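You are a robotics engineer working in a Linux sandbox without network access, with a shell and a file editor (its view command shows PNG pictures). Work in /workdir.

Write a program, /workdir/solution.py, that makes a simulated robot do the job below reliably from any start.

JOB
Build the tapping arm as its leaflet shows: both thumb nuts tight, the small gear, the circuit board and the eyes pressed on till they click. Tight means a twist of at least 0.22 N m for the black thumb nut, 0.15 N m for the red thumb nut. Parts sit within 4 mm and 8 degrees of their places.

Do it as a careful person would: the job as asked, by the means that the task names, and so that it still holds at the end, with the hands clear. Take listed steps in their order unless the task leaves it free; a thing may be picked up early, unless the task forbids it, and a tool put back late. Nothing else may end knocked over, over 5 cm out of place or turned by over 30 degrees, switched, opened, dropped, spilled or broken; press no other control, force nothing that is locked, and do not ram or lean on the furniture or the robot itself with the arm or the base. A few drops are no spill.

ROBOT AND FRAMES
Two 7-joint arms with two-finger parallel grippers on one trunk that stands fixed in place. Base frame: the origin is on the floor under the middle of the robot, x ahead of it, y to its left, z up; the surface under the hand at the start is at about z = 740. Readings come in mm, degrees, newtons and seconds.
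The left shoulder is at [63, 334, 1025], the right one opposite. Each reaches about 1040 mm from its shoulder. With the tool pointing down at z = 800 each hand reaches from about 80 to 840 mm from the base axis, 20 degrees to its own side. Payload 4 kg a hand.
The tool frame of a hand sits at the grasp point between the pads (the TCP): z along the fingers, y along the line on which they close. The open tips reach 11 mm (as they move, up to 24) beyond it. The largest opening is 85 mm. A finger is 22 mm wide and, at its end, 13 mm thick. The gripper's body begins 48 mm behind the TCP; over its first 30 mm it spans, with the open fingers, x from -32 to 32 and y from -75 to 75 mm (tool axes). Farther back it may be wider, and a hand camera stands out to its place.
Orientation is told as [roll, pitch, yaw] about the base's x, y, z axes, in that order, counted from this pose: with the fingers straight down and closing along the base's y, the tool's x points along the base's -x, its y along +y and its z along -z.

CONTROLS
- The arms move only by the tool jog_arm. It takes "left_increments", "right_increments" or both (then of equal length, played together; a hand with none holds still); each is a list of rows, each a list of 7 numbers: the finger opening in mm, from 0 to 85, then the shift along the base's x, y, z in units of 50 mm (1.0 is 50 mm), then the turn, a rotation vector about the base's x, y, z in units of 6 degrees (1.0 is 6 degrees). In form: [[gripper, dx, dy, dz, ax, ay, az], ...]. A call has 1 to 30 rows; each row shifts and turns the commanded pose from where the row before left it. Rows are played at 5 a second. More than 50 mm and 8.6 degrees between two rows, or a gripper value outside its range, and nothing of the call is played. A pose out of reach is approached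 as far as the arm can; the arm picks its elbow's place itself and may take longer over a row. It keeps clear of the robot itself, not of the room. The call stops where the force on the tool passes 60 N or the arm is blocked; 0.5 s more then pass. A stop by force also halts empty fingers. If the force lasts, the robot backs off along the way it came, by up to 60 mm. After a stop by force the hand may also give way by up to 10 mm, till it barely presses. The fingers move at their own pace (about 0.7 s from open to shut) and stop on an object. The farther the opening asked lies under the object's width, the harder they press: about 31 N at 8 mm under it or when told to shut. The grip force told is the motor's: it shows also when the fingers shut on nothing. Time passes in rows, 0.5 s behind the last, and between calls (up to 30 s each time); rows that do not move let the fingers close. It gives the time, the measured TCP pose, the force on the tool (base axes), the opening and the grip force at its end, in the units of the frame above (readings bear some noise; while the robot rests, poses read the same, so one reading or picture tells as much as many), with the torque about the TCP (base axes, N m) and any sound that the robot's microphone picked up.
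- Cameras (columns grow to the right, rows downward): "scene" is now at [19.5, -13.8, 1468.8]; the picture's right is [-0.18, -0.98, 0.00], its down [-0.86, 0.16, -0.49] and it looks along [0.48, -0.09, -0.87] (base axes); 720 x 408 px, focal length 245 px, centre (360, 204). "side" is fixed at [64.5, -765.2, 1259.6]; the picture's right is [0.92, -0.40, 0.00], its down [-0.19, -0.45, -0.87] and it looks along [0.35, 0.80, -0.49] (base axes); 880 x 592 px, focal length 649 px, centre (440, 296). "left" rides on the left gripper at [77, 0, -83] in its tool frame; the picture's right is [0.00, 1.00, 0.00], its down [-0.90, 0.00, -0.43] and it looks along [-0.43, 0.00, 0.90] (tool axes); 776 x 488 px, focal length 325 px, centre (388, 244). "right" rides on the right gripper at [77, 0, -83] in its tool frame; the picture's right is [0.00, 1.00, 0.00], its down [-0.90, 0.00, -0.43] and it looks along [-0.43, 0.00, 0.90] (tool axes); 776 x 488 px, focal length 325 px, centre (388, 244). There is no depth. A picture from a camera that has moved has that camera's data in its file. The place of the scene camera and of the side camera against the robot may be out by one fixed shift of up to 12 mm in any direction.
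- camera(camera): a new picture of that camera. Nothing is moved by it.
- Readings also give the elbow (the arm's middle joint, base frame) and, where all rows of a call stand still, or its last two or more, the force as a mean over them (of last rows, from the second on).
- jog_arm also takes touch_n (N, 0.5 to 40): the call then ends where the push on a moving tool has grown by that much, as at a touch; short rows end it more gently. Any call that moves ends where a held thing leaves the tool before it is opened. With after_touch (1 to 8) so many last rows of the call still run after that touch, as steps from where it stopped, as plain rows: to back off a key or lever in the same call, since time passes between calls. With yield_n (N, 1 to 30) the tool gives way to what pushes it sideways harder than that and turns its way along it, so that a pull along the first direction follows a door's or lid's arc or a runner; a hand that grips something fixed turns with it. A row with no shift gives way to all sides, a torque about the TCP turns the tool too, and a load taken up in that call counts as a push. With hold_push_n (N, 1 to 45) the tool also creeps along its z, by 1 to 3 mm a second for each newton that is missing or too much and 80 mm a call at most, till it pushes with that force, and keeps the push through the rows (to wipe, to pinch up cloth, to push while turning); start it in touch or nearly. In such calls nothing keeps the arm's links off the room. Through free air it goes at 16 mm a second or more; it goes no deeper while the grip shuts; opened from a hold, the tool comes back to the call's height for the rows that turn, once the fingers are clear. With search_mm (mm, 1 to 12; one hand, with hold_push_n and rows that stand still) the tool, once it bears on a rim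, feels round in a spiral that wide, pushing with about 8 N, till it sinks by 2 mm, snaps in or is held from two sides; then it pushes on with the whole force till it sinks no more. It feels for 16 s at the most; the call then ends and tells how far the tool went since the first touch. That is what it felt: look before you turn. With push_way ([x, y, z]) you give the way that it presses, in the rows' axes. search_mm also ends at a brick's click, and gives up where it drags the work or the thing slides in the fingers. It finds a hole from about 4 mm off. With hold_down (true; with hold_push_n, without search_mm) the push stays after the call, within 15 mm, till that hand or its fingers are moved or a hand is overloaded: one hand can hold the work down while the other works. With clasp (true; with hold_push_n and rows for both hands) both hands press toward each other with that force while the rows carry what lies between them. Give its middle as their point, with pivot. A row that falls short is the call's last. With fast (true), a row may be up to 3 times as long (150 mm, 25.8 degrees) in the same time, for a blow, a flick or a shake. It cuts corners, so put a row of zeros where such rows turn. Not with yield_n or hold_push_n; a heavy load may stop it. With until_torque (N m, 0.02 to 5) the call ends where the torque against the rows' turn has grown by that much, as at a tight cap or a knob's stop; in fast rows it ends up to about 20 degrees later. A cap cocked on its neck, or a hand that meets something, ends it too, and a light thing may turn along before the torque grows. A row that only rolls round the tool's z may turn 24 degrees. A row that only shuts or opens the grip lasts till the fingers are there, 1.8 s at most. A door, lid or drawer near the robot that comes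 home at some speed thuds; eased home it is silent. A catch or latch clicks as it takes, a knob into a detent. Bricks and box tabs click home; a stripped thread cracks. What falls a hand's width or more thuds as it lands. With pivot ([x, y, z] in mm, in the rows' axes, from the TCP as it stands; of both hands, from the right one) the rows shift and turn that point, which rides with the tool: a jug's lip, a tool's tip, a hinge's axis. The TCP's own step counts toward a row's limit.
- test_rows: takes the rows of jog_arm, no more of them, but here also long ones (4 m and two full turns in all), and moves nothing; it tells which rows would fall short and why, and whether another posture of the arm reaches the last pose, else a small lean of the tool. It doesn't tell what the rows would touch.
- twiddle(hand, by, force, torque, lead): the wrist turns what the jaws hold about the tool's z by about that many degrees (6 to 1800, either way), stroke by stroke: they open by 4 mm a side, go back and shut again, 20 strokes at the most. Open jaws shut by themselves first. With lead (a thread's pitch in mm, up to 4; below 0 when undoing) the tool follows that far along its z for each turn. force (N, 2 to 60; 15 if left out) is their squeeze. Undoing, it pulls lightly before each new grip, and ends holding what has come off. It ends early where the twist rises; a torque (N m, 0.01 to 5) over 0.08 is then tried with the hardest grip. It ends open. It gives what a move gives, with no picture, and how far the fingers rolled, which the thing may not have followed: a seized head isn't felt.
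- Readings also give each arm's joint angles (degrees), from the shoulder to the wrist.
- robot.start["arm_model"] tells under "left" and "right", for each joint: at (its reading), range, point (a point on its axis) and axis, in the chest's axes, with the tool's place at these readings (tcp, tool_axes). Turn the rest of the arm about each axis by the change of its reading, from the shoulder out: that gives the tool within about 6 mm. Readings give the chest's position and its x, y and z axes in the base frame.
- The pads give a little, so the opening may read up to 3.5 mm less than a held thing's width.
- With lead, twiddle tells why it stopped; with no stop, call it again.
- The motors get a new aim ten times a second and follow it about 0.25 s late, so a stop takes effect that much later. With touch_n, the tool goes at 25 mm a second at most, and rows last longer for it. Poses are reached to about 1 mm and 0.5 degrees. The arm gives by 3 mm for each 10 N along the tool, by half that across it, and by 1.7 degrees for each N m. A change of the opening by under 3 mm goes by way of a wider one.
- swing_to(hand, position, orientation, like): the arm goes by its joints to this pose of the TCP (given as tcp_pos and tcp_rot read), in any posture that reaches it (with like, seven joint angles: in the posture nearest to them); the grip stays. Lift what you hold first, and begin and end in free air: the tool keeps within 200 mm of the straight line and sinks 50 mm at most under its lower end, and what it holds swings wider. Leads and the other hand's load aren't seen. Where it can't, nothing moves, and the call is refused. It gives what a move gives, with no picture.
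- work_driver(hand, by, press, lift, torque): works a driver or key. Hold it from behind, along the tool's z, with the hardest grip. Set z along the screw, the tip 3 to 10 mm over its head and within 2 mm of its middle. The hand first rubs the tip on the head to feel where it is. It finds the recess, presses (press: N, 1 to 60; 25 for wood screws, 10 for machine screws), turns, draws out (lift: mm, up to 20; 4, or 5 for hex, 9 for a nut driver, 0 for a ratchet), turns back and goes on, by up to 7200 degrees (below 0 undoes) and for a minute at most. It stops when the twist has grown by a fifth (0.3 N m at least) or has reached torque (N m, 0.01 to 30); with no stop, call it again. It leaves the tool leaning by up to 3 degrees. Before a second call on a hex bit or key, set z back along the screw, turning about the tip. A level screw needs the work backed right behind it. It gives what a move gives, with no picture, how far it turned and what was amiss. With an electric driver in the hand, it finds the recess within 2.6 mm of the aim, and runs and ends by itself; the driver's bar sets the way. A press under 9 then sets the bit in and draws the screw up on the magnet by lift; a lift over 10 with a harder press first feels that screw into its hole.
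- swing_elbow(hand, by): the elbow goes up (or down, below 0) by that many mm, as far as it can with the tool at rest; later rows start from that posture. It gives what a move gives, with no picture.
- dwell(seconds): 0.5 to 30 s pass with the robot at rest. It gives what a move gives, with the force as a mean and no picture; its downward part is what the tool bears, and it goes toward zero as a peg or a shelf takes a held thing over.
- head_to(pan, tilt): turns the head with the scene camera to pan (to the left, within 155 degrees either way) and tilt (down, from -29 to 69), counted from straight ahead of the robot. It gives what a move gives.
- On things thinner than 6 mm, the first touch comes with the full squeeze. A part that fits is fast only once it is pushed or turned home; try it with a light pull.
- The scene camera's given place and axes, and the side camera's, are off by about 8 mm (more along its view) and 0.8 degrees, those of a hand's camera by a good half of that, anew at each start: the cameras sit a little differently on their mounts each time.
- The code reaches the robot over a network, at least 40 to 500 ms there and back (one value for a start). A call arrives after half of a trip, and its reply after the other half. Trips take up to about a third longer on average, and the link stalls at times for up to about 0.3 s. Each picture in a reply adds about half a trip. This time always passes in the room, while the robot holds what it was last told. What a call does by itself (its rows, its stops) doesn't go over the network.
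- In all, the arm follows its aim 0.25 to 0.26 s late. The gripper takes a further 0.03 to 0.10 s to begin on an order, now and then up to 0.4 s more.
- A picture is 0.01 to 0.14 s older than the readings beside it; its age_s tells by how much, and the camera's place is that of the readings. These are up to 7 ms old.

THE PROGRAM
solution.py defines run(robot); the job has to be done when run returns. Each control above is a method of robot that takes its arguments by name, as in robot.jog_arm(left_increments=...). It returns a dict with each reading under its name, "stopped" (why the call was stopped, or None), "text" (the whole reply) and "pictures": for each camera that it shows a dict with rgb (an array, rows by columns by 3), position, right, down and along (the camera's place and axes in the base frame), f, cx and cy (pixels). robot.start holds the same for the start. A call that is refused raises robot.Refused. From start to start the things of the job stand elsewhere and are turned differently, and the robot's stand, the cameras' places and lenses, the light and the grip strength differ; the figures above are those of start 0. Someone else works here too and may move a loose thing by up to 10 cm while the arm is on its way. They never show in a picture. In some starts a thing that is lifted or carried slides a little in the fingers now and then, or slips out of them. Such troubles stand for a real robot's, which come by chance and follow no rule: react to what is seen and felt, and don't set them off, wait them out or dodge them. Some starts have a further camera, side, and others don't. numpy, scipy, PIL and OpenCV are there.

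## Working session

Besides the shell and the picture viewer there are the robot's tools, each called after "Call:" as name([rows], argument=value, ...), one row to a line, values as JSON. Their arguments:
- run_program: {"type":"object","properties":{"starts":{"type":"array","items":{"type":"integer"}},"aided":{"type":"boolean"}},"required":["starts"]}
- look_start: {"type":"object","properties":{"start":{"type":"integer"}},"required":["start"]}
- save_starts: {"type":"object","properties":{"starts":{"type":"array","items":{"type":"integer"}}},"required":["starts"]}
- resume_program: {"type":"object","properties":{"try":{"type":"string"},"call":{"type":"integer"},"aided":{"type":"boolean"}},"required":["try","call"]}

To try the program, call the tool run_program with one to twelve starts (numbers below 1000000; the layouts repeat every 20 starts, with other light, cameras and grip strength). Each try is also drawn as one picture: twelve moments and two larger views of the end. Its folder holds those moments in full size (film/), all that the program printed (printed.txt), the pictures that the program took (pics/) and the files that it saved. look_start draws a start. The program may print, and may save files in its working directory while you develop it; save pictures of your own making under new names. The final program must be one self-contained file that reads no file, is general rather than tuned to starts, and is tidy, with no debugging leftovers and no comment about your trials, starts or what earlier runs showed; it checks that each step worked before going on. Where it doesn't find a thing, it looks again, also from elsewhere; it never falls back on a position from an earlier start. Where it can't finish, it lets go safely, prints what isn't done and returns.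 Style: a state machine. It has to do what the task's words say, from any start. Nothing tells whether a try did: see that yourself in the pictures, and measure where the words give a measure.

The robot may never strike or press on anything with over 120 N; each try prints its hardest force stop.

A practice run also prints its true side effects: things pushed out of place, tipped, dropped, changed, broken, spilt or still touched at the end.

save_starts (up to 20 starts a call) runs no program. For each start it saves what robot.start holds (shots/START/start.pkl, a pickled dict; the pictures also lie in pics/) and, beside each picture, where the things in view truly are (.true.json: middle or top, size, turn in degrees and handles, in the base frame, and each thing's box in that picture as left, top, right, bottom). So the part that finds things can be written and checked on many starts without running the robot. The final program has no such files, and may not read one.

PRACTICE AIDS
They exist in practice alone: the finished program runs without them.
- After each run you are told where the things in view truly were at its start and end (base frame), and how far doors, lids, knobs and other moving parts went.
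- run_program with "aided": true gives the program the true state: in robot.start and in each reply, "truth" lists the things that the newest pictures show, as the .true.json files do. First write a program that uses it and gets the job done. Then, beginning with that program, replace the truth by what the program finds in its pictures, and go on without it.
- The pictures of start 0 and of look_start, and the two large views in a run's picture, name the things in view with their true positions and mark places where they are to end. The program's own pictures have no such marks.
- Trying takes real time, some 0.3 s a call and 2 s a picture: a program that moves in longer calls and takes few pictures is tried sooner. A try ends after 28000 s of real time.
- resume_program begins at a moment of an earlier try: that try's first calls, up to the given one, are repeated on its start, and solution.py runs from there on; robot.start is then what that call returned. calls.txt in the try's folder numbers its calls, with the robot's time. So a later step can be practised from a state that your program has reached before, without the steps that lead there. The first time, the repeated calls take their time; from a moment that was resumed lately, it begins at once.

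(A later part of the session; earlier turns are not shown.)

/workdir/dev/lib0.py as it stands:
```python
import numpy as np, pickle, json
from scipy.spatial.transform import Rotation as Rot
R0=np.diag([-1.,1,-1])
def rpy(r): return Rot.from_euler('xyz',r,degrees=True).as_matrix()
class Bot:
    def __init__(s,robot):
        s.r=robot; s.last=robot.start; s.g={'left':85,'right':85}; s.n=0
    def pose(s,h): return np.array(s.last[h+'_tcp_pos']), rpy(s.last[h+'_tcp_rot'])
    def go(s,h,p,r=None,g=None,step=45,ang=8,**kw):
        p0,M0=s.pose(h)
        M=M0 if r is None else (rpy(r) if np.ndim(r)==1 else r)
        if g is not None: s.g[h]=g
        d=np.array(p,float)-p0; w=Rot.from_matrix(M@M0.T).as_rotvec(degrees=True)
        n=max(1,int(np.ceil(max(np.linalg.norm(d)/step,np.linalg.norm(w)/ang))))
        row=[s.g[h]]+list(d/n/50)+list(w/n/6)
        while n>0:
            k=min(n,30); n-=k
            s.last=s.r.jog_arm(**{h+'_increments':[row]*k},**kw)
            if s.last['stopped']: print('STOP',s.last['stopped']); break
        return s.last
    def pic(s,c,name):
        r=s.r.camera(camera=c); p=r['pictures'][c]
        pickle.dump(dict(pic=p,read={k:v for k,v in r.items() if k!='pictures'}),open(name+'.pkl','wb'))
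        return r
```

Call:
run_program(starts=[3], aided=true)

```text
start 3: the program ran to its end; ended at 28 s after 26 calls; force stops 0; side effects: none; picture: runs/003_start3/film.png
truly, at the start (base frame, mm): arm base middle [355.0, -110.0, 786.0], turned -90.0 degrees; blue motor middle [252.0, 190.0, 759.0], turned -16.0 degrees; yellow battery middle [283.0, 139.0, 749.0], turned 4.0 degrees; orange spacer middle [254.0, 237.0, 754.0], turned 70.0 degrees; big white gear middle [254.0, 66.0, 745.0], turned 90.0 degrees; teal upper arm middle [414.0, -358.0, 759.0], turned -96.0 degrees; brass ring middle [439.0, 129.0, 744.0], turned 48.0 degrees; white forearm middle [301.0, -293.0, 750.0], turned -177.0 degrees; purple tapper middle [355.0, -440.0, 790.0], turned -90.0 degrees; small red gear middle [627.0, 194.0, 746.0], turned -49.0 degrees; green circuit board middle [360.0, 106.0, 746.0], turned -100.0 degrees; black thumb nut middle [350.0, -381.0, 747.0], turned 9.0 degrees; red thumb nut middle [556.0, -379.0, 746.0], turned -53.0 degrees; googly eye middle [461.0, -217.0, 747.0], turned -12.0 degrees; googly eye middle [410.0, -260.0, 747.0], turned 67.0 degrees; leaflet middle [592.0, -110.0, 873.0], turned -90.0 degrees
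truly, at the end (base frame, mm): arm base middle [355.0, -110.0, 786.0], turned -90.0 degrees; blue motor middle [252.0, 190.0, 759.0], turned -16.0 degrees; yellow battery middle [283.0, 139.0, 749.0], turned 4.0 degrees; orange spacer middle [254.0, 237.0, 754.0], turned 70.0 degrees; big white gear middle [254.0, 66.0, 745.0], turned 90.0 degrees; teal upper arm middle [414.0, -358.0, 759.0], turned -96.0 degrees; brass ring middle [439.0, 129.0, 744.0], turned 48.0 degrees; white forearm middle [301.0, -293.0, 750.0], turned -177.0 degrees; purple tapper middle [355.0, -440.0, 790.0], turned -90.0 degrees; small red gear middle [627.0, 194.0, 746.0], turned -49.0 degrees; green circuit board middle [360.0, 106.0, 746.0], turned -100.0 degrees; black thumb nut middle [350.0, -381.0, 747.0], turned 9.0 degrees; red thumb nut middle [556.0, -379.0, 746.0], turned -53.0 degrees; googly eye middle [461.0, -217.0, 747.0], turned -12.0 degrees; googly eye middle [410.0, -260.0, 747.0], turned 67.0 degrees; lid middle [450.0, 470.0, 908.0], turned -95.0 degrees
-31.4, 7.5, -35.5, 101.4, 4.5, 72.6, 174.8]
left_elbow: [99.7, 363.7, 1440.1]
right_tcp_pos: [399.2, -111.6, 1029.2]
right_tcp_rot: [-0.1, -0.3, 0.0]
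right_ft_force: [-1.3, -1.5, -0.3]
right_torque: [0.02, 0.01, 0.0]
right_width: 85.2
right_finger_force: 0.1
right_joint angles: [-6.0, 22.5, -55.1, 92.0, 19.2, 75.4, 128.1]
right_elbow: [215.8, -355.3, 1413.8]
right joints allow a turn about the tool's z of: [330.0, -90.0]
chest position: [-0.0, -0.1, 1024.8]
chest axes: [[1.0, 0.0, 0.0], [0.0, 1.0, 0.0], [0.0, 0.0, 1.0]]
head pan, tilt: [-8.8, 61.8] ['stopped', 'text', 'clock', 'left_tcp_pos', 'left_tcp_rot', 'left_ft_force', 'left_torque', 'left_width', 'left_finger_force', 'left_joint angles', 'left_elbow', 'right_tcp_pos', 'right_tcp_rot', 'right_ft_force', 'right_torque', 'right_width', 'right_finger_force', 'right_joint angles', 'right_elbow', "right joints allow a turn about the tool's z of", 'chest position', 'chest axes', 'head pan, tilt', 'truth', 'pictures'] []
clock: 20.2
left_tcp_pos: [398.5, 328.4, 1039.4]
left_tcp_rot: [0.0, 0.0, 0.1]
left_ft_force: [0.6, 0.5, -0.2]
left_torque: [0.01, 0.04, 0.02]
left_width: 85.1
left_finger_force: 0.1
left_joint angles: [-31.4, 7.4, -35.5, 101.4, 4.5, 72.5, 174.8]
left_elbow: [99.7, 363.7, 1440.1]
right_tcp_pos: [494.1, -212.0, 877.5]
right_tcp_rot: [0.4, -36.1, -0.2]
right_ft_force: [0.0, -0.6, 0.3]
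right_torque: [0.0, 0.05, 0.0]
right_width: 85.2
right_finger_force: 0.1
right_joint angles: [7.7, 23.3, -21.4, 134.8, 115.1, 24.9, 44.6]
right_elbow: [226.5, -313.1, 1412.8]
right joints allow a turn about the tool's z of: [230.0, -190.0]
chest position: [-0.0, -0.1, 1024.8]
chest axes: [[1.0, 0.0, 0.0], [0.0, 1.0, 0.0], [0.0, 0.0, 1.0]]
head pan, tilt: [-8.8, 61.8]
clock: 27.7
left_tcp_pos: [398.5, 328.3, 1039.4]
left_tcp_rot: [0.0, 0.0, 0.0]
left_ft_force: [-0.6, -0.7, 0.5]
left_torque: [0.0, 0.0, -0.03]
left_width: 85.1
left_finger_force: 0.1
left_joint angles: [-31.4, 7.4, -35.5, 101.4, 4.5, 72.5, 174.8]
left_elbow: [96.1, 362.0, 1444.1]
right_tcp_pos: [299.6, -109.6, 902.5]
right_tcp_rot: [0.2, 24.7, 0.2]
right_ft_force: [0.5, 0.1, -0.6]
right_torque: [-0.04, 0.02, -0.02]
right_width: 85.2
right_finger_force: 0.0
right_joint angles: [-3.9, 40.0, -54.1, 103.2, 14.1, 69.5, 125.2]
right_elbow: [326.2, -356.8, 1354.7]
right joints allow a turn about the tool's z of: [360.0, -110.0]
chest position: [-0.0, -0.1, 1024.8]
chest axes: [[1.0, 0.0, 0.0], [0.0, 1.0, 0.0], [0.0, 0.0, 1.0]]
head pan, tilt: [-8.8, 61.8]
```

```bash
cd /workdir; ls -R runs/003_start3 | head -80; cat runs/003_start3/calls.txt | cut -c1-200; cat > dev/u.py <<'E'
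import pickle, numpy as np, cv2, glob
from PIL import Image
def load(f): return pickle.load(open(f,'rb'))
def sheet(ims,cols,out,scale=1):
    ims=[cv2.resize(i,None,fx=scale,fy=scale,interpolation=cv2.INTER_CUBIC) if scale!=1 else i for i in ims]
    h=max(i.shape[0] for i in ims); w=max(i.shape[1] for i in ims)
    rows=(len(ims)+cols-1)//cols
    W=np.zeros((h*rows,w*cols,3),np.uint8)
    for k,i in enumerate(ims): W[(k//cols)*h:(k//cols)*h+i.shape[0],(k%cols)*w:(k%cols)*w+i.shape[1]]=i
    Image.fromarray(W).save(out)
E
```

```text
runs/003_start3:
base_a.pkl
base_b.pkl
base_c.pkl
calls.txt
film
film.png
leaf_0_-10.pkl
leaf_0_-110.pkl
leaf_0_-210.pkl
leaf_1_-10.pkl
leaf_1_-110.pkl
leaf_1_-210.pkl
leaf_2_-10.pkl
leaf_2_-110.pkl
leaf_2_-210.pkl
pics
printed.txt
solution.py

runs/003_start3/film:
00_0s.png
01_0s.png
02_6s.png
03_6s.png
04_11s.png
05_11s.png
06_17s.png
07_17s.png
08_24s.png
09_24s.png
10_28s.png
11_28s.png

runs/003_start3/pics:
000_left.json
000_left.png
000_right.json
000_right.png
000_scene.json
000_scene.png
000_side.json
000_side.png
005_right.json
005_right.png
007_right.json
007_right.png
009_right.json
009_right.png
012_right.json
012_right.png
014_right.json
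014_right.png
016_right.json
016_right.png
019_right.json
019_right.png
021_right.json
021_right.png
023_right.json
023_right.png
026_right.json
026_right.png
028_right.json
028_right.png
030_right.json
030_right.png
1 1.9 s jog_arm
2 3.3 s jog_arm
3 5.8 s jog_arm
4 5.9 s camera
5 8.1 s jog_arm
6 8.2 s camera
7 9.7 s jog_arm
8 9.8 s camera
9 11.4 s jog_arm
10 11.5 s camera
11 13.7 s jog_arm
12 13.8 s camera
13 15.2 s jog_arm
14 15.3 s camera
15 16.4 s jog_arm
16 16.6 s camera
17 18.7 s jog_arm
18 18.9 s camera
19 20.2 s jog_arm
20 20.4 s camera
21 23.9 s jog_arm
22 24.1 s camera
23 26.0 s jog_arm
24 26.1 s camera
25 27.7 s jog_arm
26 27.8 s camera
```

```bash
cd /workdir; python3 -c "
import sys; sys.path.insert(0,'dev')
from u import *
for k in range(3):
  for y in (-10,-110,-210):
    im=load(f'runs/003_start3/leaf_{k}_{y}.pkl')['pic']['rgb'][::-1,::-1]
    sheet([np.ascontiguousarray(im)],1,f'dev/leaf_{k}_{-y}.png',2)
"
```

```text
(no output)
```

View /workdir/dev/leaf_0_10.png

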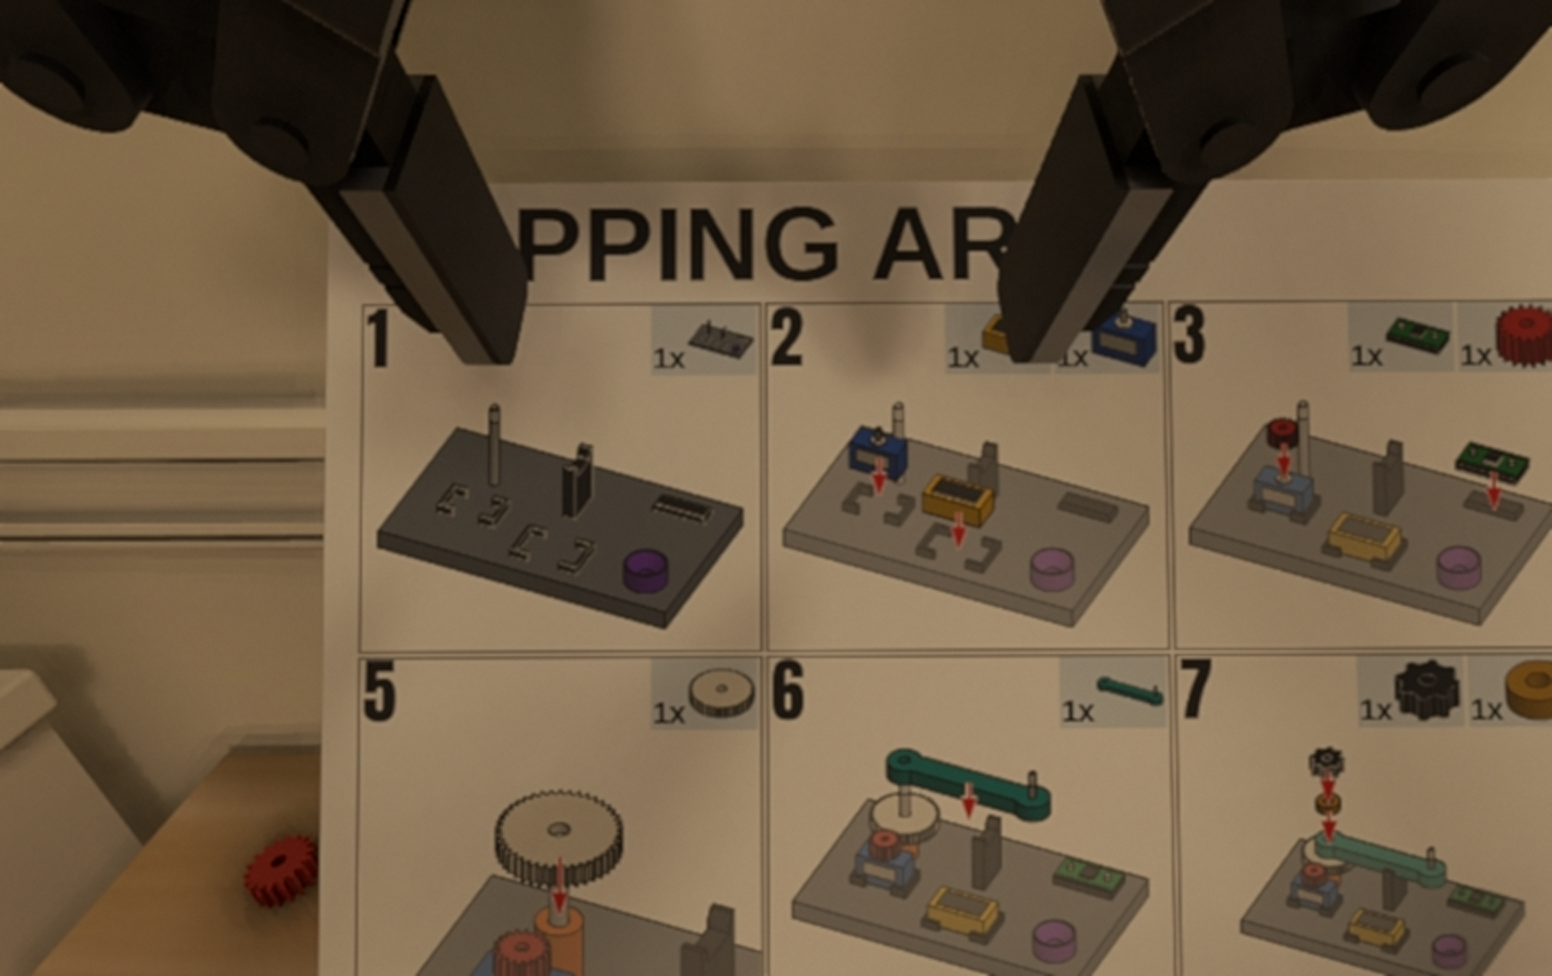

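View /workdir/dev/leaf_0_210.png

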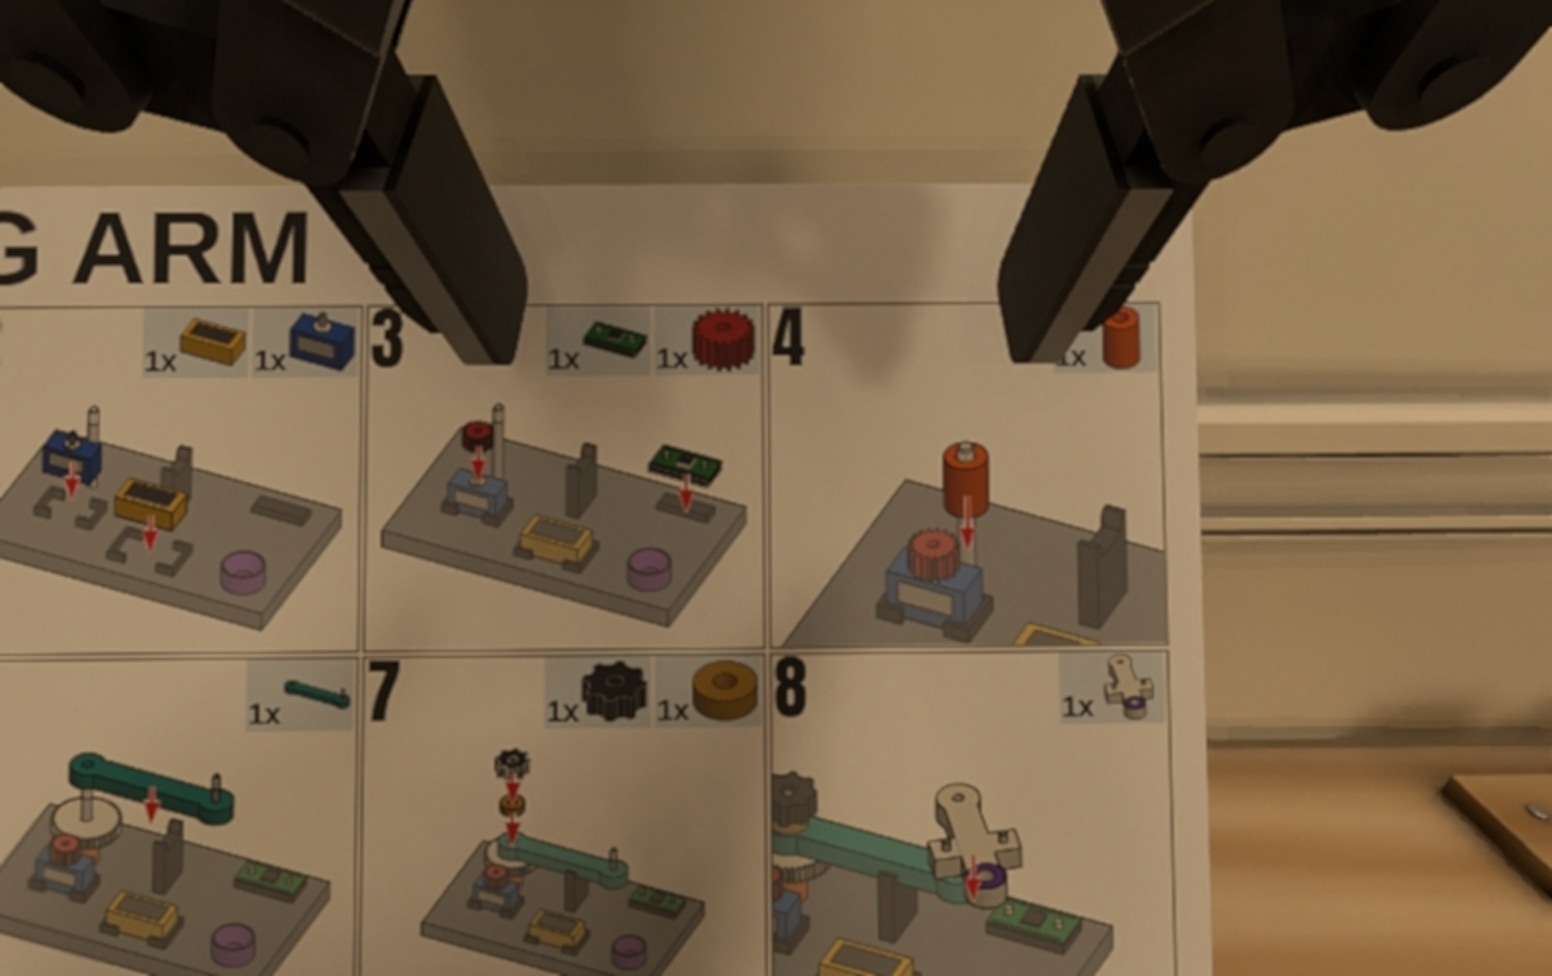

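View /workdir/dev/leaf_1_10.png

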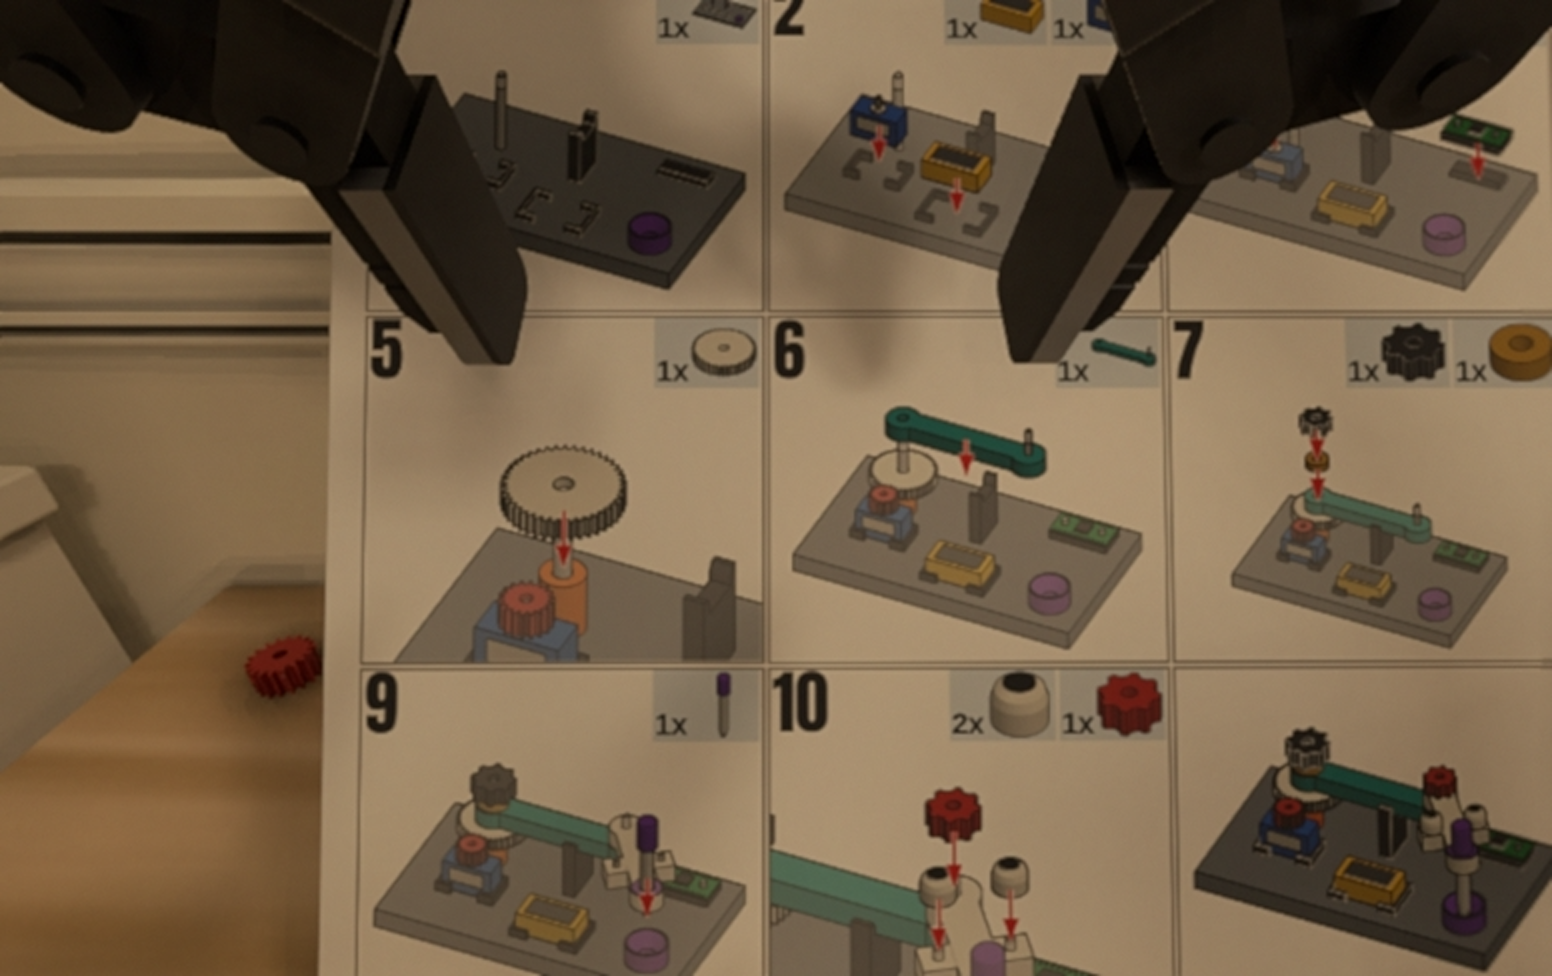

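View /workdir/dev/leaf_1_210.png

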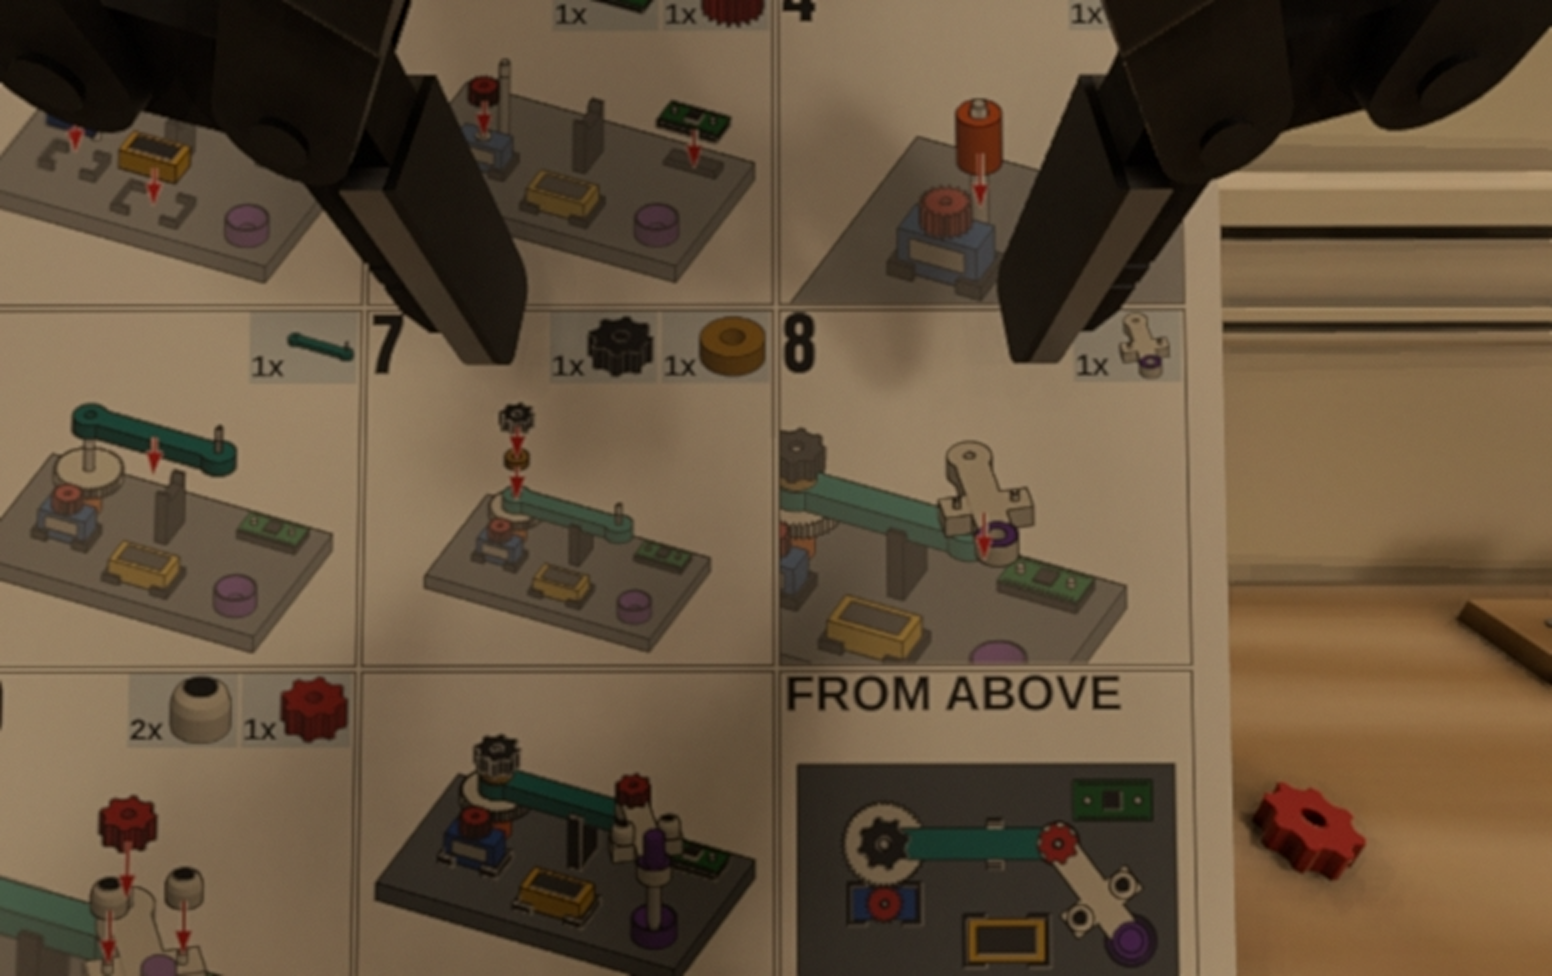

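View /workdir/dev/leaf_2_210.png

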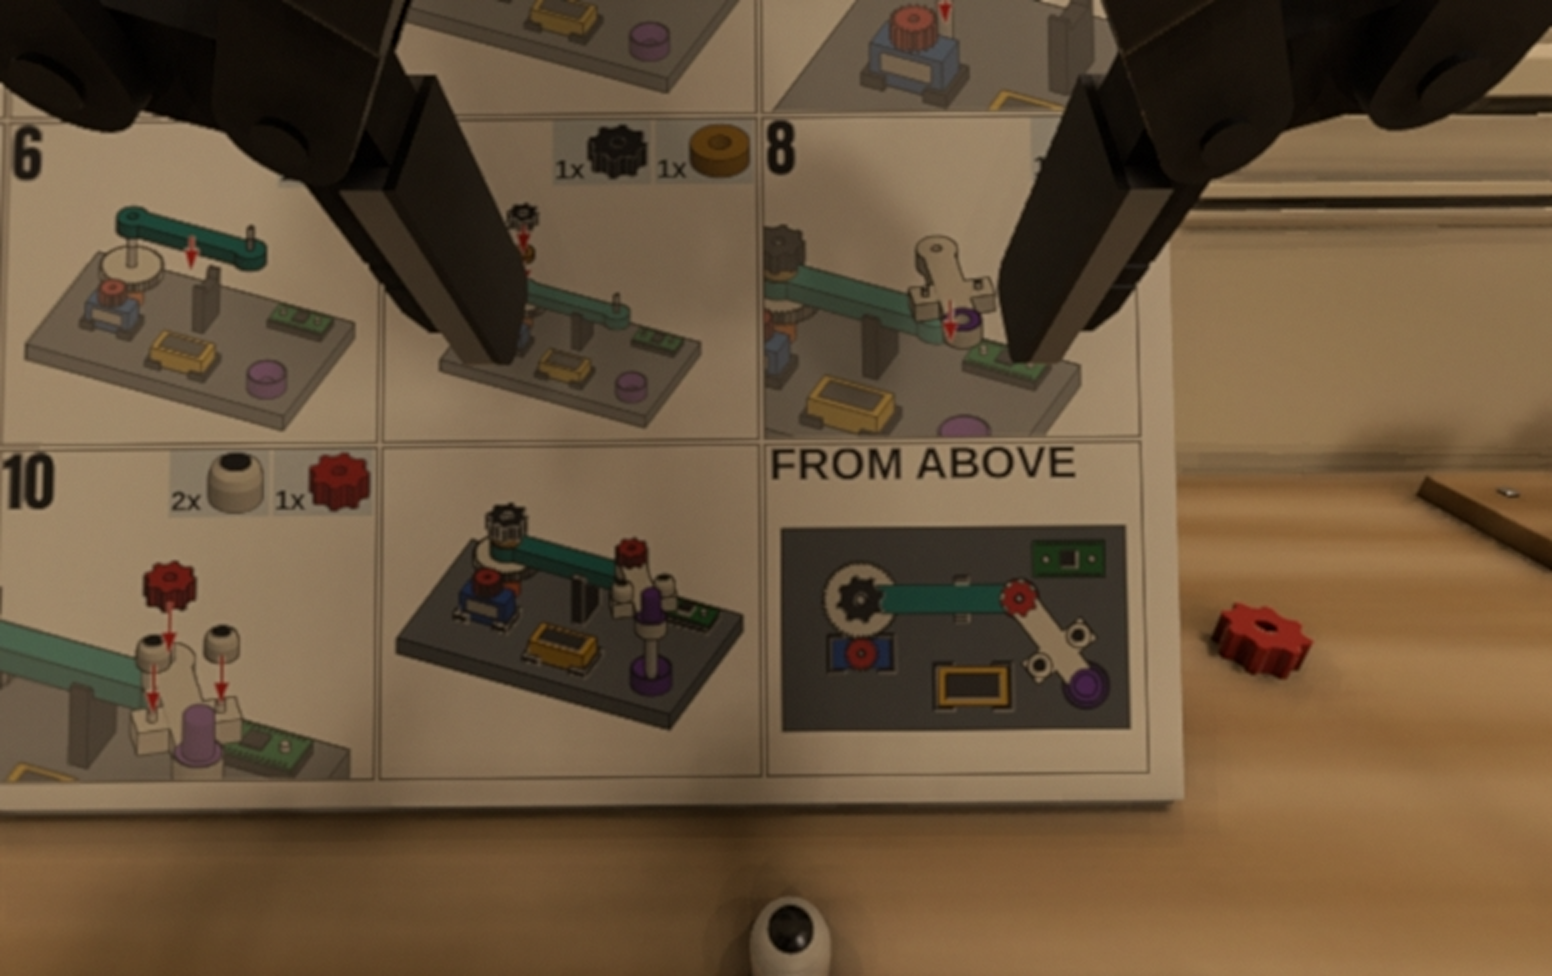

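```bash
cd /workdir; python3 -c "
import sys; sys.path.insert(0,'dev')
from u import *
ims=[np.ascontiguousarray(load(f'runs/003_start3/base_{k}.pkl')['pic']['rgb'][::-1,::-1]) for k in 'bc']
sheet(ims,1,'dev/t.png',1.6)
"
```

```text
(no output)
```

View /workdir/dev/t.png

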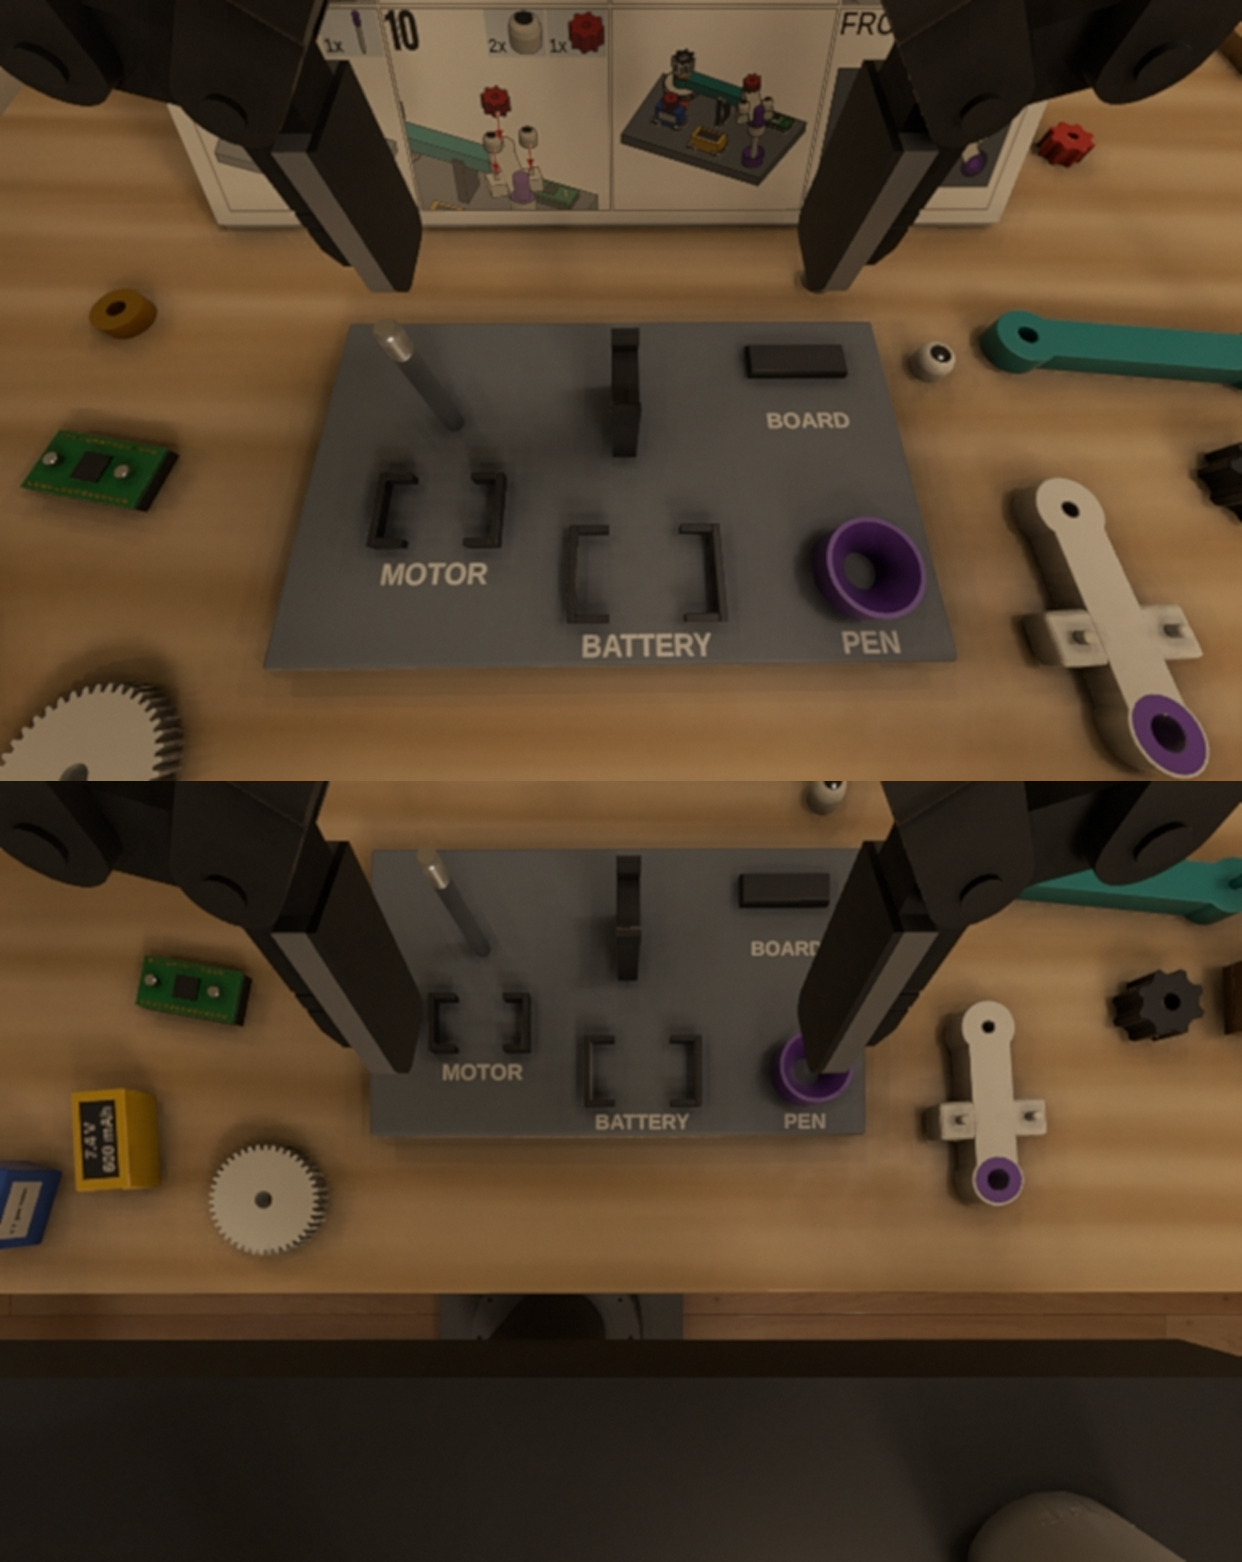

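```bash
cd /workdir; python3 -c "
import cv2,scipy,numpy;print(cv2.__version__,scipy.__version__,numpy.__version__,hasattr(cv2,'SIFT_create'))"; which gcc g++ cc; python3 -c "import matplotlib" ; cat dev/lib0.py > solution.py; cat >> solution.py <<'E'
def run(robot):
    b=Bot(robot)
    def pr(h,t=''): print(t,b.last['clock'],b.last[h+'_tcp_pos'],b.last[h+'_tcp_rot'],b.last[h+'_ft_force'],b.last[h+'_width'],b.last[h+'_joint angles'],b.last['stopped'])
    b.go('left',[400,330,1040])
    h='right'
    b.go(h,[400,-110,930]); pr(h,'go')
    for i in range(2):
        b.last=robot.jog_arm(right_increments=[[85,0,0,0,0,0,0]]); pr(h,'zero')
    b.last=robot.dwell(seconds=1); pr(h,'dwell')
    for i in range(3):
        b.go(h,[400,-110,930],[0,0,0]); pr(h,'corr')
    for i in range(3):
        b.last=robot.jog_arm(right_increments=[[85,0.006,0,0,0,0,0]]); pr(h,'+0.3')
    def look(h,tgt,yaw,pitch,dist,name,roll=0):
        M=rpy([roll,pitch,yaw]); T=M@R0
        off=T@np.array([77,0,-83.]); al=T@np.array([-0.43,0,0.9])
        b.go(h,np.array(tgt)-al*dist-off,M); pr(h,name)
        b.last=robot.dwell(seconds=0.5)
        b.pic(h,name)
    k=0
    for yaw,pitch,d in [(0,0,260),(0,25,240),(0,-20,260),(40,0,240),(-45,0,240),(-90,0,240),(-90,25,240),(-135,10,240),(-180,20,240),(-90,-20,260)]:
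        look(h,[365,-110,760],yaw,pitch,d,f'R_base_{k}'); k+=1
    b.go(h,[365,-300,950],[0,0,0])
    T={t['name']:t['centre'] for t in robot.start['truth']}
    T['eye']=[410,-260,747]
    for n,d in [('white forearm',150),('eye',135),('teal upper arm',190),('black thumb nut',200),('red thumb nut',140),('purple tapper',170)]:
        for j,(yaw,pitch) in enumerate([(0,0),(0,25),(-90,-15)]):
            look(h,T[n],yaw,pitch,d+(25 if pitch<0 else 0),f'R_{n.replace(" ","_")}_{j}')
        b.go(h,b.pose(h)[0]*[1,1,0]+[0,0,930],[0,0,0])
    b.go(h,[400,-330,1000],[0,0,0])
    h='left'
    b.go(h,[380,100,950]);k=0
    for yaw,pitch,d in [(0,0,260),(0,25,240),(-45,0,240),(-90,0,240),(-90,25,240),(-135,10,240),(-90,-20,260)]:
        look(h,[365,-80,760],yaw,pitch,d,f'L_base_{k}'); k+=1
    b.go(h,[380,100,950],[0,0,0])
    for n,d in [('big white gear',140),('green circuit board',140),('brass ring',140),('yellow battery',150),('blue motor',150),('orange spacer',150),('small red gear',140)]:
        for j,(yaw,pitch) in enumerate([(0,0),(0,25),(-90,-15)]):
            if n=='small red gear' and j: continue
            look(h,T[n],yaw,pitch,d+(25 if pitch<0 else 0),f'L_{n.replace(" ","_")}_{j}')
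        b.go(h,b.pose(h)[0]*[1,1,0]+[0,0,900],[0,0,0])
    b.go(h,[420,240,850],[0,0,0])
    for g in (85,70,55,40,30,20,10,0):
        b.go(h,[420,240,775],[0,0,0],g=g)
        b.last=robot.jog_arm(left_increments=[[g,0,0,0,0,0,0]]*3)
        b.pic(h,f'fing_{g}')
        b.last=robot.jog_arm(left_increments=[[g,0,0,-0.02,0,0,0]]*30,touch_n=2); pr(h,f'touch {g}')
        b.last=robot.dwell(seconds=0.5); pr(h,'  dw')
    print(b.last['text'])
    b.go(h,[420,240,875],[0,0,0],g=85)
E
```

```text
4.12.0 1.16.1 2.3.5 Truewhich: no gcc in (/usr/local/sbin:/usr/local/bin:/usr/sbin:/usr/bin:/sbin:/bin)
which: no g++ in (/usr/local/sbin:/usr/local/bin:/usr/sbin:/usr/bin:/sbin:/bin)
which: no cc in (/usr/local/sbin:/usr/local/bin:/usr/sbin:/usr/bin:/sbin:/bin)
Traceback (most recent call last):
  File "<string>", line 1, in <module>
    import matplotlib
ModuleNotFoundError: No module named 'matplotlib'
```

Call:
run_program(starts=[3], aided=true)

```text
start 3: the program ran to its end; ended at 306 s after 232 calls; force stops 4, the hardest at 67 N; side effects: none; picture: runs/004_start3/film.png
truly, at the start (base frame, mm): arm base middle [355.0, -110.0, 786.0], turned -90.0 degrees; blue motor middle [252.0, 190.0, 759.0], turned -16.0 degrees; yellow battery middle [283.0, 139.0, 749.0], turned 4.0 degrees; orange spacer middle [254.0, 237.0, 754.0], turned 70.0 degrees; big white gear middle [254.0, 66.0, 745.0], turned 90.0 degrees; teal upper arm middle [414.0, -358.0, 759.0], turned -96.0 degrees; brass ring middle [439.0, 129.0, 744.0], turned 48.0 degrees; white forearm middle [301.0, -293.0, 750.0], turned -177.0 degrees; purple tapper middle [355.0, -440.0, 790.0], turned -90.0 degrees; small red gear middle [627.0, 194.0, 746.0], turned -49.0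 degrees; green circuit board middle [360.0, 106.0, 746.0], turned -100.0 degrees; black thumb nut middle [350.0, -381.0, 747.0], turned 9.0 degrees; red thumb nut middle [556.0, -379.0, 746.0], turned -53.0 degrees; googly eye middle [461.0, -217.0, 747.0], turned -12.0 degrees; googly eye middle [410.0, -260.0, 747.0], turned 67.0 degrees; leaflet middle [592.0, -110.0, 873.0], turned -90.0 degrees
truly, at the end (base frame, mm): arm base middle [355.0, -110.0, 786.0], turned -90.0 degrees; blue motor middle [252.0, 190.0, 759.0], turned -16.0 degrees; yellow battery middle [283.0, 139.0, 749.0], turned 4.0 degrees; orange spacer middle [254.0, 237.0, 754.0], turned 70.0 degrees; big white gear middle [242.0, 39.0, 745.0], turned 91.0 degrees; teal upper arm middle [414.0, -358.0, 759.0], turned -96.0 degrees; brass ring middle [439.0, 129.0, 744.0], turned 48.0 degrees; white forearm middle [301.0, -293.0, 750.0], turned -177.0 degrees; purple tapper middle [357.0, -440.0, 790.0], turned -91.0 degrees; small red gear middle [627.0, 194.0, 746.0], turned -49.0 degrees; green circuit board middle [360.0, 106.0, 746.0], turned -100.0 degrees; black thumb nut middle [350.0, -381.0, 747.0], turned 9.0 degrees; red thumb nut middle [559.0, -388.0, 746.0], turned -53.0 degrees; googly eye middle [452.0, -230.0, 747.0], turned -28.0 degrees; googly eye middle [410.0, -260.0, 747.0], turned 67.0 degrees; biscuit tin middle [451.0, 466.0, 862.0], turned -95.0 degrees
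hanged by as much as was asked; the commanded pose now lies on the row's line, as far along as the tool got
  dw 284.7 [425.5, 256.6, 802.6] [6.4, -1.3, 1.5] [-1.8, 2.3, 5.9] 33.3 [-17.4, 43.2, -50.2, 117.6, 54.9, 48.9, 110.4] None
STOP stopped in row 1 (left hand): the force on the tool passed its limit at 67 N (the readings are from after the stop); the commanded pose is now the measured one
touch 20 293.1 [426.9, 257.2, 805.9] [6.0, -1.7, 1.4] [-1.5, 2.6, 6.2] 23.2 [-18.1, 42.6, -50.5, 117.7, 54.6, 48.5, 111.0] stopped in row 2 (left hand): the force on the tool changed by as much as was asked; the commanded pose now lies on the row's line, as far along as the tool got
  dw 294.3 [426.6, 257.0, 805.9] [6.0, -1.2, 1.1] [-0.7, 3.4, 6.7] 23.5 [-18.2, 42.9, -50.8, 117.3, 54.1, 49.0, 111.9] None
touch 10 299.1 [425.6, 228.6, 781.5] [3.3, -1.0, -1.1] [-0.3, -0.5, -0.5] 33.7 [-14.8, 46.2, -49.1, 117.6, 57.1, 45.0, 109.5] stopped in row 7 (left hand): the force on the tool changed by as much as was asked; the commanded pose now lies on the row's line, as far along as the tool got
  dw 300.3 [424.8, 229.1, 782.5] [3.0, -1.0, -1.0] [-0.5, 0.2, 0.1] 33.7 [-15.3, 46.0, -49.3, 117.9, 57.0, 44.7, 109.6] None
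touch 0 303.9 [420.7, 237.5, 775.4] [0.2, 0.0, -0.3] [-0.1, -3.6, -1.4] 33.7 [-19.1, 47.1, -49.9, 119.0, 56.9, 42.2, 111.7] stopped in row 3 (left hand): the force on the tool changed by as much as was asked; the commanded pose now lies on the row's line, as far along as the tool got
  dw 305.1 [420.8, 237.3, 775.8] [-0.1, -0.1, -0.2] [0.7, -5.8, -1.4] 33.7 [-19.5, 47.0, -50.0, 119.1, 56.8, 41.9, 111.9] None
clock: 305.1
left_tcp_pos: [420.8, 237.3, 775.8]
left_tcp_rot: [-0.1, -0.1, -0.2]
left_ft_force: [0.7, -5.8, -1.4]
left_mean force: [0.37, -4.43, -1.26]
left_torque: [0.0, 0.07, -0.03]
left_width: 33.7
left_finger_force: 13.0
left_joint angles: [-19.5, 47.0, -50.0, 119.1, 56.8, 41.9, 111.9]
left_elbow: [345.0, 438.8, 1312.1]
right_tcp_pos: [402.3, -331.6, 998.4]
right_tcp_rot: [0.3, 0.1, -0.4]
right_ft_force: [-0.4, 0.3, 0.0]
right_mean force: [0.22, -0.11, -0.02]
right_torque: [-0.01, -0.01, 0.0]
right_width: 85.1
right_finger_force: 0.0
right_joint angles: [-55.3, 21.3, -72.0, 105.7, 21.4, 68.8, 156.1]
right_elbow: [137.0, -454.0, 1419.2]
chest position: [0.0, -0.2, 1024.7]
chest axes: [[1.0, 0.0, 0.0], [0.0, 1.0, 0.0001], [0.0, -0.0001, 1.0]]
head pan, tilt: [-8.8, 61.8]
hardest press of base, trunk or arm so far: 71 N
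stops so far: 7, the hardest at 67 N
```

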